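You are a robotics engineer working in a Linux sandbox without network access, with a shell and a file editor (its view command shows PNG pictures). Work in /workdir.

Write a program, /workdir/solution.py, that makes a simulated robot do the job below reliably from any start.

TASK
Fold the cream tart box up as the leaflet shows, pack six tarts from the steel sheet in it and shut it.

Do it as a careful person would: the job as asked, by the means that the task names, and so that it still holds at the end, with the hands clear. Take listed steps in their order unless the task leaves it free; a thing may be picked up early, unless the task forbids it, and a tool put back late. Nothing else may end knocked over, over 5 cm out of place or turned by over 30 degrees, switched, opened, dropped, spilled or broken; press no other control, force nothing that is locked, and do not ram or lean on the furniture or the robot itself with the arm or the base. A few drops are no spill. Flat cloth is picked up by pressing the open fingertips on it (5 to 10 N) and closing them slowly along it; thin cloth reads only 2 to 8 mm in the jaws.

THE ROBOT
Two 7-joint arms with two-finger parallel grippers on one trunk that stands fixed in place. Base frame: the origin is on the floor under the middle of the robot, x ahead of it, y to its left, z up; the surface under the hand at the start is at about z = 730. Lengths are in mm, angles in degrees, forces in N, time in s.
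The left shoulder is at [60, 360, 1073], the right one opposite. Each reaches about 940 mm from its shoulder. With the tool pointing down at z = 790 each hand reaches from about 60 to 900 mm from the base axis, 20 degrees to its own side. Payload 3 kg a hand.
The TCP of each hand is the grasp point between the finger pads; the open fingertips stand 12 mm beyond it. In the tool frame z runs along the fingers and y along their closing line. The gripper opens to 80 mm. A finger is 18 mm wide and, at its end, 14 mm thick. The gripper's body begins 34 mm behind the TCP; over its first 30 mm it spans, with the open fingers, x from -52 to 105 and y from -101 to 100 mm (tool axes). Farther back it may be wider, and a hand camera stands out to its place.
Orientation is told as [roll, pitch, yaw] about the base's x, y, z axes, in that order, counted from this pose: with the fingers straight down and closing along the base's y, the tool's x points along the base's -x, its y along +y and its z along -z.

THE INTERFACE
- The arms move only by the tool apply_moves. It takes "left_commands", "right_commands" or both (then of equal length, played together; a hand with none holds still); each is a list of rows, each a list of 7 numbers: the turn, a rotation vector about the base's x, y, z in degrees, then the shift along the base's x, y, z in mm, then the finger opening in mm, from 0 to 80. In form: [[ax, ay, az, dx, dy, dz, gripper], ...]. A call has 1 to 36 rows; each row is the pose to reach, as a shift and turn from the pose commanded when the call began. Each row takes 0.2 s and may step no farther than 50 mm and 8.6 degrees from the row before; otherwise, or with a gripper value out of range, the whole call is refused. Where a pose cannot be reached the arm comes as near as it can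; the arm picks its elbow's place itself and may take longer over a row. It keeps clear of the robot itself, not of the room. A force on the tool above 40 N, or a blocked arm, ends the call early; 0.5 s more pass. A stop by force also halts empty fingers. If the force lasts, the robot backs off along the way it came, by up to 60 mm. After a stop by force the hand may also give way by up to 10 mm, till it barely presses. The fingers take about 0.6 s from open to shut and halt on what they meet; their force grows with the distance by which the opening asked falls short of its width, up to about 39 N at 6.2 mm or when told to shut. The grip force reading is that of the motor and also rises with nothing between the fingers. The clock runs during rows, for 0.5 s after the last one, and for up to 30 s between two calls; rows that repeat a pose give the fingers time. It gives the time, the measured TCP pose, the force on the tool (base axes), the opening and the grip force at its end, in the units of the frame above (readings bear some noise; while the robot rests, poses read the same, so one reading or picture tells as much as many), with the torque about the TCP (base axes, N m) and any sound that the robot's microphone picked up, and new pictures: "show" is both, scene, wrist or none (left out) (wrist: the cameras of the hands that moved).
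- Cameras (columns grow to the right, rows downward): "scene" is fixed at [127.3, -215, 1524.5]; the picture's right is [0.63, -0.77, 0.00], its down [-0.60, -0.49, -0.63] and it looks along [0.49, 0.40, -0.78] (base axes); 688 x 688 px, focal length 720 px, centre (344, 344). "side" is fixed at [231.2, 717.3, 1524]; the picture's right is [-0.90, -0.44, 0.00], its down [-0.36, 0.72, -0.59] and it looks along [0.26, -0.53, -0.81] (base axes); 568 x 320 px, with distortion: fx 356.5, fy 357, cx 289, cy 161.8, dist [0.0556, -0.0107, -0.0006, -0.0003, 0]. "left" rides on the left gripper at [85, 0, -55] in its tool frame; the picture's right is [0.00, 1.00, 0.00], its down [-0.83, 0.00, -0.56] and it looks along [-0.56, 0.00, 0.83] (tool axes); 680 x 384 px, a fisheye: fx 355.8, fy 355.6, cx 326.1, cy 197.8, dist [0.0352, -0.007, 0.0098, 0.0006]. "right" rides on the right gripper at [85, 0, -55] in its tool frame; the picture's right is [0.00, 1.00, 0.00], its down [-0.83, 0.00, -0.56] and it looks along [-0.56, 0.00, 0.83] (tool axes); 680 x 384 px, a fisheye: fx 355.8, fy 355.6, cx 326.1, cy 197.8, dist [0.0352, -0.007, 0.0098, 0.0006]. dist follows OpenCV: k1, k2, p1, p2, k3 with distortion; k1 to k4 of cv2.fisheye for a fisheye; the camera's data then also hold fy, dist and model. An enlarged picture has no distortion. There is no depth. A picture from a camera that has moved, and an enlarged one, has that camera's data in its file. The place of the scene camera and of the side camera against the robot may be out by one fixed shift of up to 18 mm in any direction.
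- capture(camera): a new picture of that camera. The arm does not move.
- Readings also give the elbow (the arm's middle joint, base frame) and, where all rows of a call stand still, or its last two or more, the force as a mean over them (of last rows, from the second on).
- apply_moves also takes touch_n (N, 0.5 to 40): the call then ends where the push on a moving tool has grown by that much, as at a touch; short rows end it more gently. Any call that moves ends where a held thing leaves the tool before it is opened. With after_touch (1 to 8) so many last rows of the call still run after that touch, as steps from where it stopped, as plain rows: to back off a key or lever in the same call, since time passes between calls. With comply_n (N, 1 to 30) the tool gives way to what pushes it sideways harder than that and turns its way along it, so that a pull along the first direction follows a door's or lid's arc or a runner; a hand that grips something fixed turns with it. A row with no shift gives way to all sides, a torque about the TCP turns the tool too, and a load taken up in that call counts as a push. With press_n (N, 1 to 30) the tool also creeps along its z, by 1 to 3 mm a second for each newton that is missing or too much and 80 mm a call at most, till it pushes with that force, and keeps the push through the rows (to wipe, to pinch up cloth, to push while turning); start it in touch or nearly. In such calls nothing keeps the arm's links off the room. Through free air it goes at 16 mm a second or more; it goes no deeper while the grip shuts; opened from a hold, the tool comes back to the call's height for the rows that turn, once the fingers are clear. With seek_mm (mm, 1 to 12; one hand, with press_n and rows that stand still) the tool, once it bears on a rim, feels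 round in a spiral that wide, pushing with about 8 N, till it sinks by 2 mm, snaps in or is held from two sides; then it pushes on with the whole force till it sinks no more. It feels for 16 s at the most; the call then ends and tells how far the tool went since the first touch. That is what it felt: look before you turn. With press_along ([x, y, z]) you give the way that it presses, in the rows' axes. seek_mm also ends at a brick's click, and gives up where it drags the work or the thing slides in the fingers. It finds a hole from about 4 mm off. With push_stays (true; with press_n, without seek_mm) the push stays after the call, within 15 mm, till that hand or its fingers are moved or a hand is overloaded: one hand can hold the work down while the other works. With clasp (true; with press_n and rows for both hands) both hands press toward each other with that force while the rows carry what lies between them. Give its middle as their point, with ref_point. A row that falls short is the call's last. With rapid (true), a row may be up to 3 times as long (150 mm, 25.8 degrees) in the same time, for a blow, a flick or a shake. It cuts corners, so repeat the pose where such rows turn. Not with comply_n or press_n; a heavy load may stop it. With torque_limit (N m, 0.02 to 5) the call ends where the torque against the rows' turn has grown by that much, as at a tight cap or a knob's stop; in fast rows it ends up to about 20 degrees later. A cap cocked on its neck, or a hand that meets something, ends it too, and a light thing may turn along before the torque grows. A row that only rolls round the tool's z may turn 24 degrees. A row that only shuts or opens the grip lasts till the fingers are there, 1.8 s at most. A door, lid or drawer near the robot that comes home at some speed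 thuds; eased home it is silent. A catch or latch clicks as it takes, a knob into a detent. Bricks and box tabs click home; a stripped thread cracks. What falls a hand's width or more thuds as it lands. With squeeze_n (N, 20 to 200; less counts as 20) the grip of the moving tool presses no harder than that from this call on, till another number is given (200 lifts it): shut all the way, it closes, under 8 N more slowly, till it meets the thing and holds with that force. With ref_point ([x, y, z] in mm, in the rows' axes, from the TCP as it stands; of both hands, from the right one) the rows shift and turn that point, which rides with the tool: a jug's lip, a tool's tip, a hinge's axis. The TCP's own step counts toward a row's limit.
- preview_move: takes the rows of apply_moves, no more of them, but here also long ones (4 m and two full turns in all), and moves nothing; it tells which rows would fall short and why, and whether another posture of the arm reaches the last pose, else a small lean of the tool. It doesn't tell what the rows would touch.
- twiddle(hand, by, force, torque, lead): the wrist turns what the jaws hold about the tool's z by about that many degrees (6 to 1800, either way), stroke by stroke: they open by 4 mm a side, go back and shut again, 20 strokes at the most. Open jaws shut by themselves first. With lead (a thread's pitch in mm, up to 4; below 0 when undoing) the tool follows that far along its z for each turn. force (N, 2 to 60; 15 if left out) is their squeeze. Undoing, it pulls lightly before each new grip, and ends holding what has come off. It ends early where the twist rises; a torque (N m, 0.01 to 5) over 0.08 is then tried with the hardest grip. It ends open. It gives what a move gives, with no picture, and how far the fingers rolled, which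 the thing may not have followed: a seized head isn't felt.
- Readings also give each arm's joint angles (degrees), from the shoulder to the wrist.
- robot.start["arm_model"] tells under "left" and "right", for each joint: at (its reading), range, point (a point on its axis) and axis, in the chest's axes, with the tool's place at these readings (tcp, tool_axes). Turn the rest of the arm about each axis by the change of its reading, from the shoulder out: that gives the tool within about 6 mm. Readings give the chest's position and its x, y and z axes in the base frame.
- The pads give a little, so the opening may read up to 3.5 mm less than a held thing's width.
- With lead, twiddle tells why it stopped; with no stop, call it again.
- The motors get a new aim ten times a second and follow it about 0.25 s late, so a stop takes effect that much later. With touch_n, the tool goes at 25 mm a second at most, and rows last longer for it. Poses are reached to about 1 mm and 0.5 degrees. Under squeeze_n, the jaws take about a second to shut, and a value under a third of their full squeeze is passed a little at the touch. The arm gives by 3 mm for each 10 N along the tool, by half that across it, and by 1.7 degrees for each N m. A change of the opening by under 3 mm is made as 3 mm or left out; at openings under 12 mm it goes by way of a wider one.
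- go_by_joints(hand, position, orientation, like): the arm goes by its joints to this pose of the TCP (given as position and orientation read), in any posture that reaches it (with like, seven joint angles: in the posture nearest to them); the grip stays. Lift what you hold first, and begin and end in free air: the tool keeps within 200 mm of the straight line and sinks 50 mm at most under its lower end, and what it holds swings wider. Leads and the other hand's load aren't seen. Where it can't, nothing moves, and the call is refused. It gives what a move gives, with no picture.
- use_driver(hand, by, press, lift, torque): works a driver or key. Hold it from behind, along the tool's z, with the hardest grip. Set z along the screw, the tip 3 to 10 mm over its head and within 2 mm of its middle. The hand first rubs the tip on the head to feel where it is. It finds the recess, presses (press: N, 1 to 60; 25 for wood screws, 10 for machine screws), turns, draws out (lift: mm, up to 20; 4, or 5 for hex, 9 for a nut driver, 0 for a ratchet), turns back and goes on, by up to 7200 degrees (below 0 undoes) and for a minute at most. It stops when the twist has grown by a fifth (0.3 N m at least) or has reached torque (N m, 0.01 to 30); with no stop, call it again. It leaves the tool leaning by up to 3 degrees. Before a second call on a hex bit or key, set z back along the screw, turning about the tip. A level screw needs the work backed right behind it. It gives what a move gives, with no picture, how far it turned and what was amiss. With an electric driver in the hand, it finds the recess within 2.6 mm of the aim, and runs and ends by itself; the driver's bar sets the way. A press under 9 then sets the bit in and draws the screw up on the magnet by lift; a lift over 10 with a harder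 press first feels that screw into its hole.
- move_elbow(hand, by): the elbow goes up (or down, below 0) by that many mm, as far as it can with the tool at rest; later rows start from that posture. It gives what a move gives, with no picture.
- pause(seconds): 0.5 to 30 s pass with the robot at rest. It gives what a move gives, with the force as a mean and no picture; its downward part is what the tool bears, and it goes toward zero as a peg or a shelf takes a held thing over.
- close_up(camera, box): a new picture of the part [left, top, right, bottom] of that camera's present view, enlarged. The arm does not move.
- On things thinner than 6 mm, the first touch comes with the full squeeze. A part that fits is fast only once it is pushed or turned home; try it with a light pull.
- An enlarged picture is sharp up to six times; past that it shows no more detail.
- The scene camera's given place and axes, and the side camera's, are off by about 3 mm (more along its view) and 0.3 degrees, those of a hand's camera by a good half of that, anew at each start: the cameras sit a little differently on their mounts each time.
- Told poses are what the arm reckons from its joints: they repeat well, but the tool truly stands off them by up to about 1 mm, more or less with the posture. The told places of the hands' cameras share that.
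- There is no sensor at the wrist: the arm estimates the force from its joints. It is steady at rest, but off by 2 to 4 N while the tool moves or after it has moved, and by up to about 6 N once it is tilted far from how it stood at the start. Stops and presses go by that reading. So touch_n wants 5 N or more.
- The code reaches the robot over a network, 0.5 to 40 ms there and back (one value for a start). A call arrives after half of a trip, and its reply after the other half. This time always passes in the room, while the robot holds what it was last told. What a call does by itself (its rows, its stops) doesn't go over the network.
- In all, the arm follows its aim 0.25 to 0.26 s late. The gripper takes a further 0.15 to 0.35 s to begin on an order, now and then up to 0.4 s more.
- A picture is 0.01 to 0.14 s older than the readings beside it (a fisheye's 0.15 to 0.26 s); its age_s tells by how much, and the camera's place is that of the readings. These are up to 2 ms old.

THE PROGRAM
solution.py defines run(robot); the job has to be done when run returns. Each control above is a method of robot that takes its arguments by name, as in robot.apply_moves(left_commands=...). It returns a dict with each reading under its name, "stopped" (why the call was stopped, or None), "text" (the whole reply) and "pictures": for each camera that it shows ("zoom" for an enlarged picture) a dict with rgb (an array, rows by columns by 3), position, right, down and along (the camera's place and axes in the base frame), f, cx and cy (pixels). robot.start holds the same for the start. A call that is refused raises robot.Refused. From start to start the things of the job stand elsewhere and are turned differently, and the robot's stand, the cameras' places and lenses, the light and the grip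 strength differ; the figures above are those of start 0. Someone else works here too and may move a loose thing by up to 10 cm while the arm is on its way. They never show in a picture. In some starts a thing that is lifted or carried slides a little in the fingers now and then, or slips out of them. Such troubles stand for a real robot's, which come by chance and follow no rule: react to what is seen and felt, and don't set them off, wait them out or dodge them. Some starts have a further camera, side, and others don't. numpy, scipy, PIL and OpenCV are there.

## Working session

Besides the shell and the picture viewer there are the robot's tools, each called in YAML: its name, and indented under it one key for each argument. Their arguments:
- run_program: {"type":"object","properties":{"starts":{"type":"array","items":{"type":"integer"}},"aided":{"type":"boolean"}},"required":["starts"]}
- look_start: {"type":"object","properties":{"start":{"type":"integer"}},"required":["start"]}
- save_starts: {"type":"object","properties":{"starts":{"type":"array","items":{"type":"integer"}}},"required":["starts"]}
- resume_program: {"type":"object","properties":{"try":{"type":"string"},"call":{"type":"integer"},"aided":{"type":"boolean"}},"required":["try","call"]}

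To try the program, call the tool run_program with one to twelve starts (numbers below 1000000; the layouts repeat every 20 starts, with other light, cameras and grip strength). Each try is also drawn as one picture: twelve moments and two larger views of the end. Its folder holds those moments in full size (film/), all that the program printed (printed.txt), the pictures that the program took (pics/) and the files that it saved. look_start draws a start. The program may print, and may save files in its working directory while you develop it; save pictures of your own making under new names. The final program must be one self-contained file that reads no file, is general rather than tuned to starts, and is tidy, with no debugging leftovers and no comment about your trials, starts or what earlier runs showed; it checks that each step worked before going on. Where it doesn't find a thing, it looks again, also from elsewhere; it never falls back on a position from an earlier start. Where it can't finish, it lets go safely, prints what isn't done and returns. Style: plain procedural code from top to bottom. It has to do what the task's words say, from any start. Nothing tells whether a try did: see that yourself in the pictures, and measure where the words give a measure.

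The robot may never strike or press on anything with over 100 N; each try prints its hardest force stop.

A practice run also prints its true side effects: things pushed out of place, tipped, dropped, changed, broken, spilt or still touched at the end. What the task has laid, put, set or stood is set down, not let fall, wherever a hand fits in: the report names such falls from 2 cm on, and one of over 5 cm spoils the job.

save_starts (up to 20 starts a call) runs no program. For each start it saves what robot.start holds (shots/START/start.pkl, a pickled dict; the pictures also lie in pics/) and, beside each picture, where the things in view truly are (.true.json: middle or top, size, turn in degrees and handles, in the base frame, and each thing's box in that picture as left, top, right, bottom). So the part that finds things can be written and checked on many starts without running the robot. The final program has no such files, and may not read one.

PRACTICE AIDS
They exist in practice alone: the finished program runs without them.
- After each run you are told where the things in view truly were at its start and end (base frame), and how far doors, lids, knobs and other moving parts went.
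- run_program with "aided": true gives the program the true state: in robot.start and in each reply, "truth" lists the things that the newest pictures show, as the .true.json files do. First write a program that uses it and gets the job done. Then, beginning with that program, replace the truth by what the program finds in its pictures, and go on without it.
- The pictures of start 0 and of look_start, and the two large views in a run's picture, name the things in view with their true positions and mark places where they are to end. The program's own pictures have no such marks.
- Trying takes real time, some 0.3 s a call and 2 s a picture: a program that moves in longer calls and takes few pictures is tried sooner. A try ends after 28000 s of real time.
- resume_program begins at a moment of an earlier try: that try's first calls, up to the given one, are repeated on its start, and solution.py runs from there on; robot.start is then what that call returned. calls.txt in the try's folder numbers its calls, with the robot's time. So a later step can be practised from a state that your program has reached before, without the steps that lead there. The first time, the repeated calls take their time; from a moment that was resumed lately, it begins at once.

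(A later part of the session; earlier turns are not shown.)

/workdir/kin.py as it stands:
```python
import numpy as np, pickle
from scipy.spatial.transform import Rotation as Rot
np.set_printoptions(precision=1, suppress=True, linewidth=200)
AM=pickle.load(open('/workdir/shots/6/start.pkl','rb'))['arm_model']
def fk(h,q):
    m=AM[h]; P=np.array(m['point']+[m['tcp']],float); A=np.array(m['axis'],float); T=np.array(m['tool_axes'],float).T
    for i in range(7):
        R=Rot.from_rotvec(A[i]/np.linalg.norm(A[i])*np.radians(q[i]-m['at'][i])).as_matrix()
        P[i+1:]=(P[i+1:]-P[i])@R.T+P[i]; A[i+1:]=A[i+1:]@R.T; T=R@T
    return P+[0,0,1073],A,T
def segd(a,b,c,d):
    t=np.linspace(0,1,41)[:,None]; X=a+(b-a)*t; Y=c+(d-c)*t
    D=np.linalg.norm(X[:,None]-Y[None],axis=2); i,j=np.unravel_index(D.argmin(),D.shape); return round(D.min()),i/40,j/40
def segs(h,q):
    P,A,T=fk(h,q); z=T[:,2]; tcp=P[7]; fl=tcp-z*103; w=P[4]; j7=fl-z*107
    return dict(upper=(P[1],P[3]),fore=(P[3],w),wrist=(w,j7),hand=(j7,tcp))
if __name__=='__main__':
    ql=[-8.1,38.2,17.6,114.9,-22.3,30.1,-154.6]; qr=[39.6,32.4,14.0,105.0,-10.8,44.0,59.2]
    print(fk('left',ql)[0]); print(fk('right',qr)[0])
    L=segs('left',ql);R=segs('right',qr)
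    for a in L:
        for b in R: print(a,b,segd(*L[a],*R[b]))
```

```bash
cd /workdir; ls; cat lib0.py lib1.py lib2.py lib3.py
```

```text
__pycache__
cam.py
e1.py
e10.py
e11.py
e12.py
e13.py
e14.py
e15.py
e16.py
e17.py
e2.py
e3.py
e4.py
e5.py
e6.py
e7.py
e8.py
e9.py
k2.py
k3.py
kin.py
lib0.py
lib1.py
lib2.py
lib3.py
mk.sh
pics
runs
shots
show.sh
solution.py
start0
import numpy as np
import cv2
from scipy.spatial.transform import Rotation as Rot
np.set_printoptions(precision=1, suppress=True, linewidth=200)
R0 = np.diag([-1.0, 1.0, -1.0])
S = {}
def rot(axis, deg):
    a = np.asarray(axis, float)
    return Rot.from_rotvec(a / np.linalg.norm(a) * np.radians(deg)).as_matrix()
def unit(v):
    v = np.asarray(v, float); return v / np.linalg.norm(v)
def measured(h):
    r = S['r']
    return np.array(r[h + '_position'], float), Rot.from_euler('xyz', r[h + '_orientation'], degrees=True).as_matrix() @ R0
def force(h): return np.array(S['r'][h + '_contact_force'], float)
def init(robot):
    S['robot'] = robot; S['r'] = robot.start; S['cmd'] = {}; S['T'] = {}; S['n'] = 0
    for h in ('left', 'right'):
        S['cmd'][h] = measured(h) + (min(80.0, robot.start[h + '_finger_gap']),)
    note(robot.start)
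def note(r):
    for t in r.get('truth') or []:
        S['T'][t['name'].replace('cream tart box ', '')] = t
def dense(a, ways, mm, deg):
    out = []
    for b in ways:
        rv = Rot.from_matrix(b[1] @ a[1].T).as_rotvec()
        n = max(1, int(np.ceil(max(np.linalg.norm(b[0] - a[0]) / mm, np.degrees(np.linalg.norm(rv)) / deg) - 1e-6)))
        for i in range(1, n + 1):
            out.append((a[0] + (b[0] - a[0]) * i / n, Rot.from_rotvec(rv * i / n).as_matrix() @ a[1], a[2] + (b[2] - a[2]) * i / n))
        a = b
    return out
def move(left=None, right=None, mm=40, deg=8, **kw):
    P = {h: dense(S['cmd'][h], w, mm, deg) for h, w in (('left', left), ('right', right)) if w}
    n = max(len(v) for v in P.values())
    for h in P: P[h] += [P[h][-1]] * (n - len(P[h]))
    for i in range(0, n, 36):
        args = {}
        for h in P:
            p0, r0, _ = S['cmd'][h]
            args[h + '_commands'] = [[float(x) for x in np.r_[np.degrees(Rot.from_matrix(R @ r0.T).as_rotvec()), p - p0, np.clip(g, 0, 80)]] for p, R, g in P[h][i:i + 36]]
        r = S['r'] = S['robot'].apply_moves(**args, **kw); S['n'] += 1
        note(r)
        for h in P:
            S['cmd'][h] = P[h][i:i + 36][-1]
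            m = measured(h)
            if r['stopped'] or 'press_n' in kw or np.linalg.norm(m[0] - S['cmd'][h][0]) > 12:
                if not kw: print('RESYNC', h, m[0] - S['cmd'][h][0], r['stopped'], [l[:200] for l in r['text'].split('\n') if 'short by' in l])
                S['cmd'][h] = m + (S['cmd'][h][2],)
        if r['stopped']:
            return r
    return r
def project(c, P):
    d = np.asarray(P, float) - np.asarray(c['position'])
    x = d @ np.asarray(c['right']); y = d @ np.asarray(c['down']); z = d @ np.asarray(c['along'])
    k = c.get('dist')
    if c.get('model') == 'fisheye':
        r = np.hypot(x, y) + 1e-9; t = np.arctan2(r, z); t2 = t * t
        s = t * (1 + t2 * (k[0] + t2 * (k[1] + t2 * (k[2] + t2 * k[3])))) / r
        u, v = x * s, y * s
    else:
        u, v = x / z, y / z
    return np.stack([c['cx'] + c['f'] * u, c['cy'] + c.get('fy', c['f']) * v], -1)
def zoom(P, size=300, cam='scene'):
    c = S['robot'].start['pictures'][cam] if cam in S['robot'].start['pictures'] else None
    if c is None:
        c = S.setdefault('cam' + cam, None) or S['robot'].capture(camera=cam)['pictures'][cam]; S['cam' + cam] = c
    uv = project(c, P); h = size / 2 * c['f'] / np.linalg.norm(np.asarray(P) - c['position'])
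    H, W = c['rgb'].shape[:2]
    u = np.clip(uv[0], h, W - h); v = np.clip(uv[1], h, H - h)
    r = S['robot'].close_up(camera=cam, box=[int(max(0, u - h)), int(max(0, v - h)), int(min(W, u + h)), int(min(H, v + h))]); S['n'] += 1
    note(r)
    return r
def angles(r):
    o = []
    for t in r.get('truth') or []:
        if 'now' in t: o.append('%s=%d' % (t['name'].replace('cream tart box ', '').replace('left ', 'L').replace('right ', 'R'), t['now']))
        elif t['name'] == 'cream tart box': o.append('box=%s y%d t%d' % ([int(x) for x in t['centre']], t['yaw'], t['tilt']))
    return ' '.join(o)
def tool(z, cam):
    z = unit(z); x = np.asarray(cam, float); x = unit(x - z * (x @ z))
    return np.stack([x, np.cross(z, x), z], 1)
def frame():
    t = S['T']['cream tart box']
    return np.array([t['centre'][0], t['centre'][1], 730.0]), rot([0, 0, 1], t['yaw'])
def B(p, F=None):
    o, R = F or S['F']
    return o + R @ np.asarray(p, float)
def BR(R, F=None):
    return (F or S['F'])[1] @ R
def local(p, F=None):
    o, R = F or S['F']
    return R.T @ (np.asarray(p, float) - o)
def at(p, R, g, pt=(0, 0, 12)):
    Rw = BR(R)
    return (B(p) - Rw @ np.asarray(pt, float), Rw, g)
def tip(h):
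    p, R = measured(h)
    return local(p + R[:, 2] * 12)
def rep(tag, h, z=None, size=300):
    s = '%s [%d] tip %s F %s gap %.1f/%.1f %s' % (tag, S['n'], tip(h), S['F'][1].T @ force(h), S['r'][h + '_finger_gap'], S['r'][h + '_finger_force'], S['r']['stopped'] or '')
    if z is not None:
        s += ' | ' + angles(zoom(B(z), size))
    print(s)
def shifted(h, d, g=None):
    p, R, g0 = S['cmd'][h]
    return (p + np.asarray(d, float), R, g0 if g is None else g)
def lean(cam, deg):
    c = unit(cam)
    return tool(-c * np.sin(np.radians(deg)) - np.array([0, 0, 1.]) * np.cos(np.radians(deg)), c)
def planar(C, u, cam):
    C=np.asarray(C,float); u=np.asarray(u,float); up=np.array([0,0,1.])
    def f(pu,pz,phi,g,off=0):
        a=np.radians(phi); e=u*np.cos(a)+up*np.sin(a); z=u*np.sin(a)-up*np.cos(a)
        return at(C+u*pu+up*pz-e*off,tool(z,cam),g)
    return f
def rep(tag, h, z=None, size=200, only=None):
    r=S['r']
    s = '%s [%d] tip %s F %s T %s gap %.1f/%.1f %s' % (tag, S['n'], tip(h), S['F'][1].T @ force(h), S['F'][1].T @ np.array(r[h+'_ft_torque'])*10, r[h + '_finger_gap'], r[h + '_finger_force'], (r['stopped'] or '')[:70])
    snd=[l for l in r['text'].split('\n') if 'sound' in l or 'click' in l]
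    if snd: s+=' SND '+' '.join(snd)[:80]
    if z is not None:
        a=angles(zoom(B(z), size))
        import re
        s += ' | ' + re.sub(r'[A-Za-z][a-zA-Z ]*=-?0(?= |$) ?','',a)
    print(s)
TH=2.9
def gap(h): return S['r'][h+'_finger_gap']
def gf(h): return S['r'][h+'_finger_force']
def look(name=None,Z=(0,0,0),size=300):
    zoom(B(Z),size)
    if name: return S['T'][name]['now']
def reframe():
    zoom(B([0,0,0]),250); S['F']=frame()
def mv(h,ways,**kw): return move(**{h:ways},**kw)
def ang(*names): return '/'.join('%.0f'%S['T'][n]['now'] if n in S['T'] else '?' for n in names)
def grab(h,E,u,cam,g,phis,names,press=5.5,keep=4.5,rate=2,out=4,watch=True):
    """E: point of the edge; the outer finger comes down outside it, the inner one g further in"""
    f=planar(E,u,cam); Z=np.array(E)
    t0=-np.degrees(TH/(g+14)); c=out-g/2; z0=TH-g/2*np.radians(-t0)
    mv(h,[f(c,60,t0,g)]); mv(h,[f(c,5,t0,g)],mm=10); mv(h,[f(c,z0-press,t0,g)],mm=1.5)
    gc=g; s=names[0]+' N%.0f:'%force(h)[2]
    while gf(h)<keep and gc>g-18:
        gc-=3.3; mv(h,[f(c,z0-press,t0,gc)]*2); s+=' %.1f/%.1f'%(gap(h),gf(h))
    g0=gap(h); ua=c-g0/2-14; s+=' |'
    def st(phi):
        p=f(ua,TH-press,phi,g0,-g0/2-14) if phi>0 else f(ua+14,TH-press,phi,g0,-g0/2)
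        return (p[0],p[1],gc)
    for phi in phis:
        g0=gap(h)
        mv(h,[st(0),st(phi)] if phi==phis[0] else [st(phi)],mm=10,deg=rate)
        if watch: look(None,Z,250)
        s+=' p%d:%s(%.1f)'%(phi,ang(*names),gf(h))
        if S['r']['stopped']: break
        if gf(h)<keep and phi!=phis[-1]:
            gc-=3.3; mv(h,[st(phi)]*2); s+='>%.1f'%gf(h)
    mv(h,[shifted(h,[0,0,press+2])],mm=2)
    mv(h,[shifted(h,[0,0,8],min(80,gc+20)),shifted(h,[0,0,70],min(80,gc+20))],mm=10)
    look(None,Z,250); print(s,'end',ang(*names))
    reframe()
UP=np.array([0,0,1.])
def yawof(R): return np.degrees(np.arctan2(-R[1,0],-R[0,0]))
LIM={'left':(-213,115),'right':(-99,229)}
def wrap(h,y):
    mid=sum(LIM[h])/2
    return (y-mid+180)%360-180+mid
def route(h,pose,z=None):
    p0,Ra,g0=S['cmd'][h]; p1,Rb,g1=pose
    z=max(p0[2],p1[2]) if z is None else z
    ya,yb=wrap(h,yawof(Ra)),wrap(h,yawof(Rb))
    w=[(np.r_[p0[:2],max(z,p0[2])],Ra,g0)] if z>p0[2]+1 else []
    if abs(yb-ya)>120:
        for t in (1/3,2/3):
            w.append((np.r_[(p0+(p1-p0)*t)[:2],z],rot(UP,ya+(yb-ya)*t)@R0,g1))
    w.append((np.r_[p1[:2],max(z,p1[2])],Rb,g1))
    if z>p1[2]+1: w.append(pose)
    return w
def go(z=860,**kw):
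    return move(**{h:route(h,p,z) for h,p in kw.items()})
def pin(h,xy,cam,g=80,press=7,ln=0):
    R=lean(cam,ln); pt=(9*np.sign(ln),0,12)
    mv(h,[at([*xy,TH+4],R,g,pt)],mm=15); mv(h,[at([*xy,TH-press],R,g,pt)],mm=1.6)
def up(h,d=80,g=None):
    mv(h,[shifted(h,[0,0,10]),],mm=4); mv(h,[shifted(h,[0,0,d-10],g)],mm=20)
def arcpose(C,u,cam,g):
    C=np.asarray(C,float);u=np.asarray(u,float);cam=np.asarray(cam,float);s=np.sign(cam@u)
    def f(th,r,ln=0,dz=0,du=0):
        t=np.radians(th); e=u*np.cos(t)+UP*np.sin(t); n=u*np.sin(t)-UP*np.cos(t)
        return at(C+UP*(1.45+dz)+e*r+n*1.45+u*du,lean(cam,ln*s),g,(-9*s,0,12))
    return f
def preview(**W):
    P={h:dense(S['cmd'][h],w,400,60) for h,w in W.items()}
    n=max(len(v) for v in P.values()); args={}
    for h in P:
        P[h]+=[P[h][-1]]*(n-len(P[h])); p0,r0,_=S['cmd'][h]
        args[h+'_commands']=[[float(x) for x in np.r_[np.degrees(Rot.from_matrix(R@r0.T).as_rotvec()),p-p0,g]] for p,R,g in P[h]]
    return S['robot'].preview_move(**args)
def drag(h,xy,yaw,grip=(0,25),cam=(-1,0,0),press=5):
    R=lean(cam,0)
    go(**{h:at([*grip,60],R,80)}); pin(h,grip,cam,press=press)
    S['F']=(np.array([*xy,730.]),rot(UP,yaw))
    mv(h,[at([*grip,TH-press],R,80)],mm=6,deg=2); rep('drag',h)
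    up(h,70); reframe(); print('frame',S['F'][0],S['T']['cream tart box']['yaw'])
def drag2(xy,yaw,press=4.5):
    G={'left':(0,235),'right':(0,-125)}; R=lean([-1,0,0],0)
    P=lambda z:{h:at([*G[h],z],R,0) for h in G}
    go(**P(60)); move(**{h:[p] for h,p in P(TH+4).items()},mm=15); move(**{h:[p] for h,p in P(TH-press).items()},mm=1.6)
    o0,R1=S['F']; y0=np.degrees(np.arctan2(R1[1,0],R1[0,0])); o1=np.array([*xy,730.])
    n=int(max(np.linalg.norm(o1-o0)/6,abs(yaw-y0)/1.5))+1; W={h:[] for h in G}
    for i in range(1,n+1):
        S['F']=(o0+(o1-o0)*i/n,rot(UP,y0+(yaw-y0)*i/n))
        for h,p in P(TH-press).items(): W[h].append(p)
    move(**W); rep('drag','left'); rep('drag','right')
    move(**{h:[shifted(h,[0,0,8])] for h in G},mm=4); move(**{h:[shifted(h,[0,0,70])] for h in G})
    reframe(); print('frame',S['F'][0],S['T']['cream tart box']['yaw'])
from scipy.optimize import least_squares
def fk(h,q):
    m=S['AM'][h]; P=np.array(m['point']+[m['tcp']],float); A=np.array(m['axis'],float); T=np.array(m['tool_axes'],float).T
    for i in range(7):
        R=rot(A[i],q[i]-m['at'][i]); P[i+1:]=(P[i+1:]-P[i])@R.T+P[i]; A[i+1:]=A[i+1:]@R.T; T=R@T
    return P+[0,0,1073],T
def ik(h,p,R,q3=0):
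    rg=np.array(S['AM'][h]['range'],float); sg=-1 if h=='left' else 1
    az=np.degrees(np.arctan2(p[1]+sg*360,p[0]-60))
    q0=np.clip([sg*az,25,q3,120,0,40,sg*(az-wrap(h,yawof(R)))],rg[:,0]+1,rg[:,1]-1)
    def res(q):
        P,T=fk(h,q); return np.r_[P[7]-p,300*Rot.from_matrix(T@R.T).as_rotvec(),(q[2]-q3)]
    r=least_squares(res,q0,bounds=(rg[:,0],rg[:,1]),xtol=1e-4); return r.x,np.linalg.norm(r.fun[:6])
def posture(h,q3=0):
    p,R,g=S['cmd'][h]; q,e=ik(h,p,R,q3)
    if abs(q[2]-S['r'][h+'_joint angles'][2])<6: return
    S['r']=S['robot'].go_by_joints(hand=h,position=[float(x) for x in p],orientation=[float(x) for x in Rot.from_matrix(R@R0).as_euler('xyz',degrees=True)],like=[float(x) for x in q]); S['n']+=1
    S['cmd'][h]=measured(h)+(g,)
def q(h): return np.array(S['r'][h+'_joint angles']).round().astype(int)
AM_FIXED=None
S['AM']={'left': {'at': [0.6, -4.17, -0.23, 123.94, 0.02, 60.23, 0.46], 'range': [[-164.0, 164.0], [-99.0, 99.0], [-164.0, 164.0], [6.0, 174.0], [-164.0, 164.0], [-33.0, 179.0], [-209.0, 119.0]], 'point': [[60.0, 360.0, 0.0], [60.0, 360.0, 0.0], [37.0, 360.2, 315.2], [119.3, 359.7, 321.2], [493.6, 357.3, 202.1], [493.6, 357.3, 202.1], [581.6, 356.7, 95.1]], 'axis': [[0.0, 0.0, -1.0], [0.0104, 0.9999, 0.0], [0.0727, -0.0008, -0.9974], [0.0064, 1.0, -0.0003], [-0.868, 0.0057, 0.4965], [0.0062, 1.0, -0.0006], [0.0, 0.0006, 1.0]], 'slides': [False, False, False, False, False, False, False], 'tcp': [581.6, 356.6, -4.9], 'tool_axes': [[-1.0, -0.0019, 0.0], [-0.0019, 1.0, -0.0006], [0.0, -0.0006, -1.0]]}, 'right': {'at': [17.97, 0.67, 4.23, 121.87, -0.07, 57.49, 22.18], 'range': [[-164.0, 164.0], [-99.0, 99.0], [-164.0, 164.0], [6.0, 174.0], [-164.0, 164.0], [-33.0, 179.0], [-209.0, 119.0]], 'point': [[60.0, -360.0, 0.0], [60.0, -360.0, 0.0], [63.5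, -358.9, 316.0], [139.9, -327.7, 315.0], [480.7, -188.5, 178.0], [480.7, -188.5, 178.0], [562.1, -155.3, 71.0]], 'axis': [[0.0, 0.0, 1.0], [-0.3085, 0.9512, 0.0], [0.0111, 0.0036, 0.9999], [-0.3778, 0.9259, 0.0009], [0.7804, 0.3189, -0.5378], [-0.3784, 0.9256, -0.0002], [-0.0003, -0.0003, -1.0]], 'slides': [False, False, False, False, False, False, False], 'tcp': [562.1, -155.3, -29.0], 'tool_axes': [[-1.0, -0.001, 0.0003], [-0.001, 1.0, -0.0003], [-0.0003, -0.0003, -1.0]]}}
def oerr(h):
    return S['F'][1].T@np.degrees(Rot.from_matrix(measured(h)[1]@S['cmd'][h][1].T).as_rotvec())
def perr(h): return S['F'][1].T@(measured(h)[0]-S['cmd'][h][0])
def rp(tag,h,Z=None,*names):
    s='%s[%d] F%s dp%s do%s g%.1f/%.1f'%(tag,S['n'],S['F'][1].T@force(h),perr(h),oerr(h),gap(h),gf(h))
    if S['r']['stopped']: s+=' STOP '+S['r']['stopped'][:90]
    snd=[l for l in S['r']['text'].split('\n') if 'sound' in l or 'click' in l or 'heard' in l]
    if snd: s+=' SND '+' '.join(snd)[:80]
    if Z is not None:
        a=angles(zoom(B(Z),250)); import re
        a=re.sub(r'[A-Za-z][a-zA-Z ]*=-?0(?= |$) ?','',a); a=re.sub(r'box=.*? t\d+ ?','',a)
        t=S['T']['cream tart box']; s+=' |%s t%d '%(local(t['centre'])[:2].round().astype(int),t['tilt'])+a
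    print(s.replace('  ',' '))
def ratchet(W,C,u,cam,L,g,top,name,first=19,push=8.5):
    f=arcpose(C,u,cam,g); Z=np.array(C)+np.array(u)*L/2; step=np.degrees(1.8/L)
    mv(W,[f(0,L+5,0,5)],mm=15)
    w=[f(0,L+5,0,-0.7),f(0,L-push,0,-0.7)]+[f(t,L-push) for t in np.arange(step,first+.1,step)]
    mv(W,w,mm=2.2); rp('ratchet1',W,Z)
    mv(W,[f(first-5,L-push+3),f(first-10,L-push+5),f(first-10,L+5)],mm=2.2); rp(' rel',W,Z)
    w=[f(0,L+5,0,3),f(0,L+5,0,-0.7),f(0,L-push,0,-0.7)]
    mv(W,w,mm=2.2); rp(' push',W,Z)
    for ts in np.array_split(np.arange(step,top+.1,step),4):
        mv(W,[f(t,L-push*np.interp(t,[20,45],[1,.3]),0,-np.interp(t,[20,45],[0,4])) for t in ts],mm=3); rp(' th%d'%ts[-1],W,Z)
    mv(W,[f(top*.7,L-2,0,-4),f(top*.4,L,0,-4),f(top*.4,L+10,0,-4),f(top*.4,L+10,0,60)],mm=8); rp(' free',W,Z)
def cgeom(L,a,th,h=12,pmax=25):
    t=np.radians(th); n=np.array([np.sin(t),-np.cos(t)]); piv=np.array([-a-14,1.45])
    d=L*np.array([np.cos(t),np.sin(t)])+1.45*n-piv; D=np.hypot(*d); b=np.arctan2(d[1],d[0])
    phi=np.clip(b-np.arcsin(min(1,h/D)),0,np.radians(pmax))
    if th>90+np.degrees(phi):
        phi=min(np.radians(pmax),np.arctan2(*((L-9)*np.array([np.sin(t),np.cos(t)])+1.45*n[::-1]-piv[::-1])))
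        return np.degrees(phi),(1.45-n@piv)/(n@[np.cos(phi),np.sin(phi)])-14
    return np.degrees(phi),D*np.cos(b-phi)-14
def compass(h,C,u,cam,L,a,th0,th1,N=17,pmax=25,watch=5):
    f=planar(C,u,cam); Z=np.array(C); hc=min(14,L*np.sin(np.radians(th0))-3)
    def P(phi,g,n=N,dz=0):
        return f(-a-14,TH+dz-n/2.8,phi+np.degrees(n*(g/2+14)*KR),g,-g/2-14)
    phi,g=cgeom(L,a,th0,hc,pmax); g0=min(80,g+6)
    go(**{h:P(phi,g0,0,65)}); mv(h,[P(phi,g0,0,4)],mm=12); mv(h,[P(phi,g0,0),P(phi,g0)],mm=1.6,deg=1.2); rp('compass',h,Z)
    w=[]; gl=g0
    for th in np.arange(th0,th1+.1,1.):
        p,g=cgeom(L,a,th,hc,pmax)
        if g<12.5: break
        if g<gl-3.3 or th==th1: w+=[P(p,gl),P(p,g)] if abs(p-phi)>1.5 else [P(p,g)]; gl=g; phi=p
    for ws in np.array_split(np.arange(len(w)),watch):
        mv(h,[w[i] for i in ws]+[w[ws[-1]]],mm=10,deg=4); rp(' g%.0f'%w[ws[-1]][2],h,Z)
    p,g=cgeom(L,a,max(th0,0.57*(th1-13)-8),hc,pmax); g=min(80,g+4)
    mv(h,[P(p,g)],mm=3); mv(h,[P(p,g),P(p,g,0,3)],mm=3); mv(h,[P(p,g,0,70)],mm=15); rp(' free',h,Z)
KR=np.radians(4)/1000
def edgelift(h,C,u,cam,L=45,press=9,b=22,top=30):
    f=planar(C,u,cam); Z=np.array(C); d=3; t=np.radians(b); g=(L+d)*np.cos(t)+TH*np.sin(t)
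    def P(du,dz,phi,gc):
        p=f(-d+du,TH+dz,phi,g,-g/2) if phi<=0 else f(-d-14+du,TH+dz,phi,g,-g/2-14)
        return (p[0],p[1],gc)
    go(**{h:P(10,60,-b,g)}); mv(h,[P(10,1.5,-b,g)],mm=8); mv(h,[P(-1.5,1.5,-b,g),P(-1.5,-press,-b,g)],mm=1.8)
    gc=g-3.6; mv(h,[P(-1.5,-press,-b,gc)]*3); rp('edge',h,Z)
    for ps in ((-16,-8,0),(10,20,top)):
        mv(h,[P(-1.5,-press,p,gc) for p in ps],mm=5,deg=3); rp(' phi%d'%ps[-1],h,Z)
    gc-=6.6; mv(h,[P(-1.5,-press,top,gc+3.3)]*2+[P(-1.5,-press,top,gc)]*2); rp(' close',h,Z)
    mv(h,[P(-1.5,-press,p,gc+10) for p in (top,20,10,0)],mm=5,deg=4)
    mv(h,[P(-1.5,4,0,gc+10)],mm=3); mv(h,[P(5,4,0,gc+22)]*2+[P(5,70,0,gc+22)],mm=12); rp(' free',h,Z)
def park(h):
    p=np.array([430,560,930.]) if h=='left' else np.array([480,-150,900.])
    go(**{h:(p,rot(UP,wrap(h,yawof(S['cmd'][h][1])))@R0,80)},z=880)
```

```bash
cd /workdir; cat e17.py; echo ------; cat e15.py; echo ------; cat e8.py; cat show.sh mk.sh; ls runs | tail -5
```

```text
def run(robot):
    init(robot); S['F']=frame()
    move(right=[(np.array([480,-150,900.]),R0,80)])
    drag2((435,245),-32)
    go(left=at([-45,150,130],lean([-1,0,0],0),80),right=at([146,-200,130],lean([1,0,0],0),60))
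    posture('left');posture('right')
    f=arcpose([91.5,-10,0],[1,0,0],[1,0,0],60)
    move(left=[at([-45,0,75],lean([-1,0,0],0),80)],right=[f(0,50,0,75)])
    pin('left',(-45,0),[-1,0,0],press=8)
    ratchet('right',[91.5,-10,0],[1,0,0],[1,0,0],45,60,58,'right side')
    up('left'); reframe(); park('left')
    go(right=at([40,-150,130],lean([0,-1,0],0),80)); posture('right')
    compass('right',[91.5,-20,0],[1,0,0],[0,-1,0],45,35,25,158); reframe()
    edgelift('right',[-91.5,-55,0],[-1,0,0],[0,-1,0]); reframe()
    compass('right',[-91.5,-20,0],[-1,0,0],[0,-1,0],45,35,25,158); reframe()
------
def side(W,P,s,name):
    u=[s,0,0]; f=arcpose([91.5*s,-10,0],u,u,60); Z=[90*s,0,0]
    move(**{P:[at([-45*s,0,75],lean([-s,0,0],0),80)],W:[f(0,50,0,75)]})
    pin(P,(-45*s,0),[-s,0,0],press=8); rep('pin',P)
    mv(W,[f(0,50,0,5)],mm=15); mv(W,[f(0,50,0,-0.7)],mm=1.5); rep('down',W)
    mv(W,[f(0,38,0,-0.7)],mm=2); rep('push',W,Z)
    for ths in ((3,6,10),(15,20),(25,30),(35,40,45)):
        mv(W,[f(t,38) for t in ths],mm=2); rep('th%d'%ths[-1],W,Z)
    mv(W,[f(t,38) for t in (35,25)]+[f(20,52)],mm=3); rep('rel',W,Z)
    t0=18
    mv(W,[f(t0,52,0,-8),f(t0,44,0,-8)],mm=3)
    for ths in ((30,40,50,60),(70,80,90)):
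        mv(W,[f(t,44,0,-8) for t in ths],mm=4); rep('th%d'%ths[-1],W,Z)
    for ths in ((100,110,120),(130,140,150),(160,165)):
        mv(W,[f(t,36,min(15,(t-90)/2)) for t in ths],mm=4); rep('th%d'%ths[-1],W,Z)
    mv(W,[f(t,36,min(15,(t-90)/2)) for t in (150,130,110,90)]+[f(90,36,0,0,25),f(90,36,0,40,25)],mm=8)
    up(P); rep('free',W,Z)
    reframe()
def run(robot):
    init(robot); S['F']=frame()
    move(right=[(np.array([480,-150,900.]),R0,80)])
    drag2((435,245),-32)
    go(left=at([-45,150,130],lean([-1,0,0],0),80),right=at([146,-200,130],lean([1,0,0],0),60))
    posture('left');posture('right')
    side('right','left',1,'right side')
    side('left','right',-1,'left side')
------
def run(robot):
    init(robot); S['F']=frame()
    h='left'
    move(right=[(np.array([450,-350,1050.]),R0,80)])
    R=lean([0,1,0],0); z=2.9
    move(left=[at([0,40,60],R,0)]); move(left=[at([0,40,z+3],R,0)],mm=10); move(left=[at([0,40,z-4],R,0)],mm=1.5)
    x=-44
    move(left=[at([x,40,z-4],R,0)],mm=3)
    move(left=[at([x,40,80],R,0)],mm=10)
    zoom(B([0,0,0])); S['F']=frame()
    f=planar([-91.5,0,0],[-1,0,0],[0,1,0]); Z=[-110,0,0]
    d=3; L=45; b=22; t=np.radians(b); g=(L+d)*np.cos(t)+2.9*np.sin(t); press=6
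    def P(du,dz,phi,gc=None):
        p=f(-d+du,2.9+dz,phi,g,-g/2)
        if phi>0: p=f(-d-14+du,2.9+dz,phi,g,-g/2-14)
        return (p[0],p[1],gc or g)
    move(left=[P(12,60,-b)])
    move(left=[P(12,1.5,-b)],mm=8)
    move(left=[P(-1.5,1.5,-b)],mm=2)
    move(left=[P(-1.5,-press,-b)],mm=1.5)
    gc=g-3.6
    move(left=[P(-1.5,-press,-b,gc)]*3)
    rep('press',h,Z)
    for ps in ((-19,-16,-8),(-4,0),(5,10),(15,20),(25,30)):
        move(left=[P(-1.5,-press,p,gc) for p in ps],mm=5,deg=4)
        rep('phi%d'%ps[-1],h,Z)
        if S['r']['left_finger_force']<5:
            gc-=3.4
            move(left=[shifted(h,[0,0,0],gc)]*2); rep('  close',h)
    move(left=[P(-1.5,-press,p,gc) for p in (20,10,0)],mm=5,deg=4)
    rep('back',h,Z)
    move(left=[shifted(h,[0,0,12])],mm=2)
    move(left=[shifted(h,[0,0,0],70)]*3)
    move(left=[shifted(h,[0,0,80])],mm=10)
    rep('free',h,Z,200)
    S['F']=frame()
    f=planar([-91.5,0,0],[-1,0,0],[0,1,0])
    def pose(th,r,g):
        t=np.radians(th)
        return f(r*np.cos(t),1.5+r*np.sin(t),th-90,g)
    move(left=[pose(45,80,50)],mm=10)
    move(left=[pose(45,14,50)],mm=4)
    rep('in',h,Z)
    for g in (30,15,0):
        move(left=[pose(45,14,g)]*4)
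        rep('g%d'%g,h,Z)
    for th in (60,75,90,105,115):
        move(left=[pose(th,14,0)],mm=3,deg=3)
        rep('th%d'%th,h,Z)
    move(left=[pose(90,14,0)],mm=3,deg=3)
    rep('th90',h,Z)
    move(left=[pose(90,14,60)]*4)
    move(left=[shifted(h,[0,0,80])],mm=10)
    rep('free',h,Z,200)
#!/bin/bash
cut -c1-${2:-200} $(ls -d /workdir/runs/* | tail -1)/printed.txt | head -${1:-100}
#!/bin/bash
cat "$@" > solution.py; python3 -m py_compile solution.py
032_start6
033_start6
034_start6
035_start6
036_start6
```

```bash
cd /workdir; ls pics; ls start0/pics; ls runs; cat cam.py; ls runs/036_start6 runs/036_start6/pics | head -60
```

```text
a.png
all0.png
all1.png
blank.png
leaf0.png
leaf1.png
tops.png
000_left.json
000_left.png
000_right.json
000_right.png
000_scene.json
000_scene.png
000_side.json
000_side.png
002_start0
003_start0
004_start13
005_start14
006_start8
007_start8
008_start8
009_start8
010_start8
011_start8
012_start8
013_start8
014_start16
015_start8
016_start8
017_start6
018_start8
019_start8
020_start6
021_start6
022_start6
023_start8
024_start8
025_start8
026_start6
027_start16
027_start6
028_start16
028_start6
029_start6
030_start6
031_start6
032_start6
033_start6
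034_start6
035_start6
036_start6
import numpy as np, cv2, json, pickle
from PIL import Image
def load(path):
    c=json.load(open(path[:-4]+'.json')); c['rgb']=np.array(Image.open(path).convert('RGB')); return c
def project(c,P):
    d=np.asarray(P,float)-np.asarray(c['position'])
    x=d@np.asarray(c['right']);y=d@np.asarray(c['down']);z=d@np.asarray(c['along'])
    k=c.get('dist')
    if c.get('model')=='fisheye':
        r=np.hypot(x,y)+1e-9;t=np.arctan2(r,z);t2=t*t
        s=t*(1+t2*(k[0]+t2*(k[1]+t2*(k[2]+t2*k[3]))))/r
        u,v=x*s,y*s
    else:
        zz=np.where(z>1,z,1e-3);u,v=x/zz,y/zz
        if k is not None:
            r2=np.minimum(u*u+v*v,2.5);s=1+r2*(k[0]+r2*(k[1]+r2*k[4]))
            u,v=u*s+2*k[2]*u*v+k[3]*(r2+2*u*u),v*s+k[2]*(r2+2*v*v)+2*k[3]*u*v
    return np.stack([c['cx']+c['f']*u,c['cy']+c.get('fy',c['f'])*v],-1)
def top(c,o,yaw,xr,yr,z,s):
    xs=np.arange(xr[0],xr[1],s);ys=np.arange(yr[1],yr[0],-s)
    X,Y=np.meshgrid(xs,ys);a=np.radians(yaw)
    P=np.stack([o[0]+X*np.cos(a)-Y*np.sin(a),o[1]+X*np.sin(a)+Y*np.cos(a),np.full_like(X,z,dtype=float)],-1)
    uv=project(c,P).astype(np.float32)
    return cv2.remap(c['rgb'],uv[...,0],uv[...,1],cv2.INTER_CUBIC)
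runs/036_start6:
calls.txt
film
film.png
pics
printed.txt
solution.py

runs/036_start6/pics:
000_left.json
000_left.png
000_right.json
000_right.png
000_scene.json
000_scene.png
000_side.json
000_side.png
010_zoom.json
010_zoom.png
021_zoom.json
021_zoom.png
023_zoom.json
023_zoom.png
026_zoom.json
026_zoom.png
028_zoom.json
028_zoom.png
030_zoom.json
030_zoom.png
033_zoom.json
033_zoom.png
035_zoom.json
035_zoom.png
038_zoom.json
038_zoom.png
041_zoom.json
041_zoom.png
050_zoom.json
050_zoom.png
053_zoom.json
053_zoom.png
055_zoom.json
055_zoom.png
057_zoom.json
057_zoom.png
060_zoom.json
060_zoom.png
062_zoom.json
062_zoom.png
067_zoom.json
067_zoom.png
068_zoom.json
068_zoom.png
074_zoom.json
074_zoom.png
077_zoom.json
077_zoom.png
079_zoom.json
079_zoom.png
081_zoom.json
```

View /workdir/start0/pics/000_scene.png

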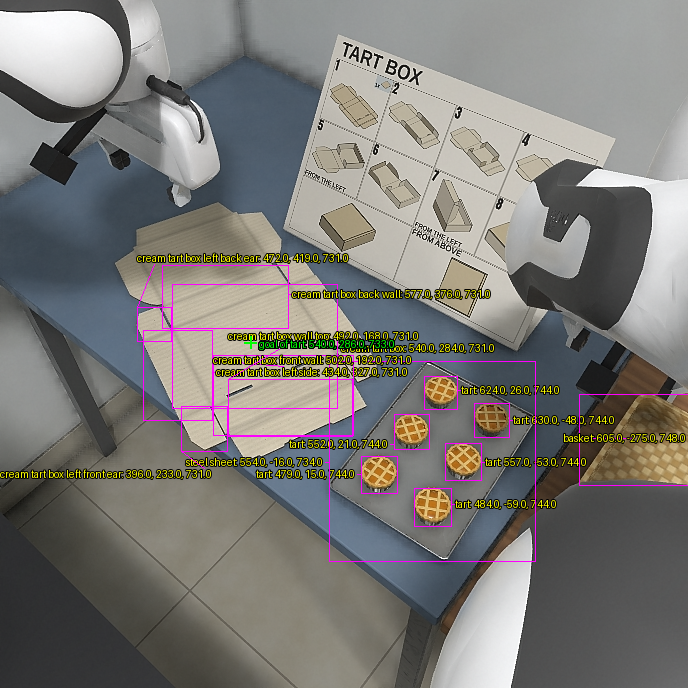

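```bash
cd /workdir; for r in 029 030 031 032; do echo == $r; grep -n -i "resync\|short\|STOP" runs/${r}_start6/printed.txt | cut -c1-260 | head -8; tail -12 runs/${r}_start6/solution.py | cut -c1-170; done; cat k2.py
```

```text
== 029
1:RESYNC left [-31.5  49.9  47.6] None
2:RESYNC right [  7.2 -32.2  62.9] None
3:RESYNC right [  7.6 -32.4 124. ] None
4:RESYNC right [  3.1 -13.3  55. ] None
        for ths in ((3,6,10),(15,20),(25,30),(35,40,45)):
            mv(W,[f(t,38) for t in ths],mm=2); rep('th%d'%ths[-1],W,Z)
        mv(W,[f(t,38) for t in (35,25)]+[f(20,52)],mm=3); rep('rel',W,Z)
        t0=S['T'][name]['now']
        mv(W,[f(t0,52,0,-8),f(t0,44,0,-8)],mm=3)
        for ths in ((30,40,50,60),(70,80,90)):
            mv(W,[f(t,44,0,-8) for t in ths],mm=4); rep('th%d'%ths[-1],W,Z)
        for ths in ((100,110,120),(130,140,150),(160,165)):
            mv(W,[f(t,36,min(20,(t-90)/2)) for t in ths],mm=4); rep('th%d'%ths[-1],W,Z)
        mv(W,[f(t,36,min(20,(t-90)/2)) for t in (150,130,110,90)]+[f(90,36,0,0,25),f(90,36,0,50,25)],mm=8)
        up(P); rep('free',W,Z)
        reframe()
== 030
1:252 -30 {'stopped': None, 'text': 'left hand would fall short: row 3, 4 (row 3: joint 1, 7 at its end (1 is at the shoulder); short by 21.0 mm and 82.0 degrees; another posture of the arm reaches the last pose)', 'left hand would fall short': 'row 3, 4 (row 
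2:252 -60 {'stopped': None, 'text': 'left hand would fall short: row 2, 3, 4 (row 2: the arm would meet the other arm; short by 7.0 mm and 6.0 degrees; another posture of the arm reaches the last pose)\nright hand would fall short: row 2 (row 2: the arm would 
23:RESYNC right [-11.5 -99.1  97.5] None
41:right hand out of reach, approached as far as the arm can: row 9 (row 9: the arm would meet the other arm; short by 26.0 mm and 0.0 degrees)
    move(right=[(np.array([420,-150,900.]),R0,80)])
    move(left=[(np.array([480,400,900.]),R0,80)])
    for cy in (252,):
      for px in (-30,-60):
        S['F']=(np.array([495,cy,730.]),np.eye(3))
        u=[1,0,0]; f=arcpose([91.5,0,0],u,u,60)
        r=preview(right=route('right',at([px,0,0],lean([-1,0,0],0),80),860),left=route('left',f(0,50),860))
        print(cy,px,r)
    go(left=f(0,50,0,30))
    print(S['r']['text'])
    go(right=at([-30,0,30],lean([-1,0,0],0),80))
    print(S['r']['text'])
== 031
3:RESYNC right [-15.3 -36.4   0.2] None
5:RESYNC right [-15.9 -34.4  61.2] None
6:RESYNC right [-11.  -23.2  43.2] None
        for ths in ((3,6,10),(15,20),(25,30),(35,40,45)):
            mv(W,[f(t,38) for t in ths],mm=2); rep('th%d'%ths[-1],W,Z)
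        mv(W,[f(t,38) for t in (35,25)]+[f(20,52)],mm=3); rep('rel',W,Z)
        t0=S['T'][name]['now']
        mv(W,[f(t0,52,0,-8),f(t0,44,0,-8)],mm=3)
        for ths in ((30,40,50,60),(70,80,90)):
            mv(W,[f(t,44,0,-8) for t in ths],mm=4); rep('th%d'%ths[-1],W,Z)
        for ths in ((100,110,120),(130,140,150),(160,165)):
            mv(W,[f(t,36,min(15,(t-90)/2)) for t in ths],mm=4); rep('th%d'%ths[-1],W,Z)
        mv(W,[f(t,36,min(15,(t-90)/2)) for t in (150,130,110,90)]+[f(90,36,0,0,25),f(90,36,0,50,25)],mm=8)
        up(P); rep('free',W,Z)
        reframe()
== 032
4:RESYNC left [54.3 75.8  2.4] stopped in row 5 (left hand): the force on the tool passed its limit at 40 N (the readings are from after the stop) (hand on the other arm); the commanded pose is now the measured one []
5:RESYNC right [-182.8  -26.1    2.8] stopped in row 5 (left hand): the force on the tool passed its limit at 40 N (the readings are from after the stop) (hand on the other arm); the commanded pose is now the measured one []
6:RESYNC left [42.  58.6 47.5] stopped in row 4 (left hand): the force on the tool passed its limit at 55 N (the readings are from after the stop) (hand on the other arm); the commanded pose is now the measured one []
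7:RESYNC left [19.2 19.9 22.1] stopped in row 19 (left hand): the force on the tool passed its limit at 41 N (the readings are from after the stop) (hand on the other arm); the commanded pose is now the measured one []
8:pin [11] tip [-29.6  52.1  40.3] F [-0.2  0.2  1.5] T [ 0.1  0.2 -0.3] gap 79.8/0.0 stopped in row 19 (left hand): the force on the tool passed its limit 
9:RESYNC right [-22.8 -25.4  -1.6] stopped in row 20 (right hand): the force on the tool passed its limit at 40 N (the readings are from after the stop); the commanded pose is now the measured one []
17:RESYNC right [ 5.7 -0.5 11.1] None []
18:RESYNC right [ -6.    0.8 -11.9] None []
        for ths in ((3,6,10),(15,20),(25,30),(35,40,45)):
            mv(W,[f(t,38) for t in ths],mm=2); rep('th%d'%ths[-1],W,Z)
        mv(W,[f(t,38) for t in (35,25)]+[f(20,52)],mm=3); rep('rel',W,Z)
        t0=S['T'][name]['now']
        mv(W,[f(t0,52,0,-8),f(t0,44,0,-8)],mm=3)
        for ths in ((30,40,50,60),(70,80,90)):
            mv(W,[f(t,44,0,-8) for t in ths],mm=4); rep('th%d'%ths[-1],W,Z)
        for ths in ((100,110,120),(130,140,150),(160,165)):
            mv(W,[f(t,36,min(15,(t-90)/2)) for t in ths],mm=4); rep('th%d'%ths[-1],W,Z)
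        mv(W,[f(t,36,min(15,(t-90)/2)) for t in (150,130,110,90)]+[f(90,36,0,0,25),f(90,36,0,50,25)],mm=8)
        up(P); rep('free',W,Z)
        reframe()
from kin import *
from scipy.optimize import least_squares
R0=np.diag([-1.,1,-1])
def rz(d): return Rot.from_euler('z',d,degrees=True).as_matrix()
def ik(h,p,R,q3,yaw):
    rg=np.array(AM[h]['range'],float); sg=-1 if h=='left' else 1
    az=np.degrees(np.arctan2(p[1]-(360 if h=='left' else -360),p[0]-60))
    q0=np.array([sg*az,25,q3,120,0,40,sg*(az-yaw)]); q0=np.clip(q0,rg[:,0]+1,rg[:,1]-1)
    def res(q):
        P,A,T=fk(h,q); return np.r_[P[7]-p,300*Rot.from_matrix(T@R.T).as_rotvec(),3*(q[2]-q3)]
    r=least_squares(res,q0,bounds=(rg[:,0],rg[:,1])); return r.x,np.linalg.norm(r.fun[:6])
def clear(ql,qr):
    L=segs('left',ql);R=segs('right',qr)
    return sorted((segd(*L[a],*R[b])[0],a,b) for a in L for b in R if (a,b)!=('hand','hand'))[:2]
if __name__=='__main__':
  for c in ((495,252),(335,240),(480,280)):
    for yaw in (0,20,40):
        for q3 in (0,-30,-60):
            u=rz(yaw)@[1,0,0]; c3=np.r_[c,742]
            o=''
            for xw,zw in ((146,0),(70,25)):
                ql,el=ik('left',c3+u*xw+[0,0,zw],rz(yaw-180)@R0,q3,yaw-180); qr,er=ik('right',c3-u*35,rz(yaw)@R0,0,yaw)
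                o+=' %s e%.0f/%.0f j7 %.0f'%(clear(ql,qr),el,er,ql[6])
            print(c,yaw,q3,fk('left',ql)[0][3],o)
```

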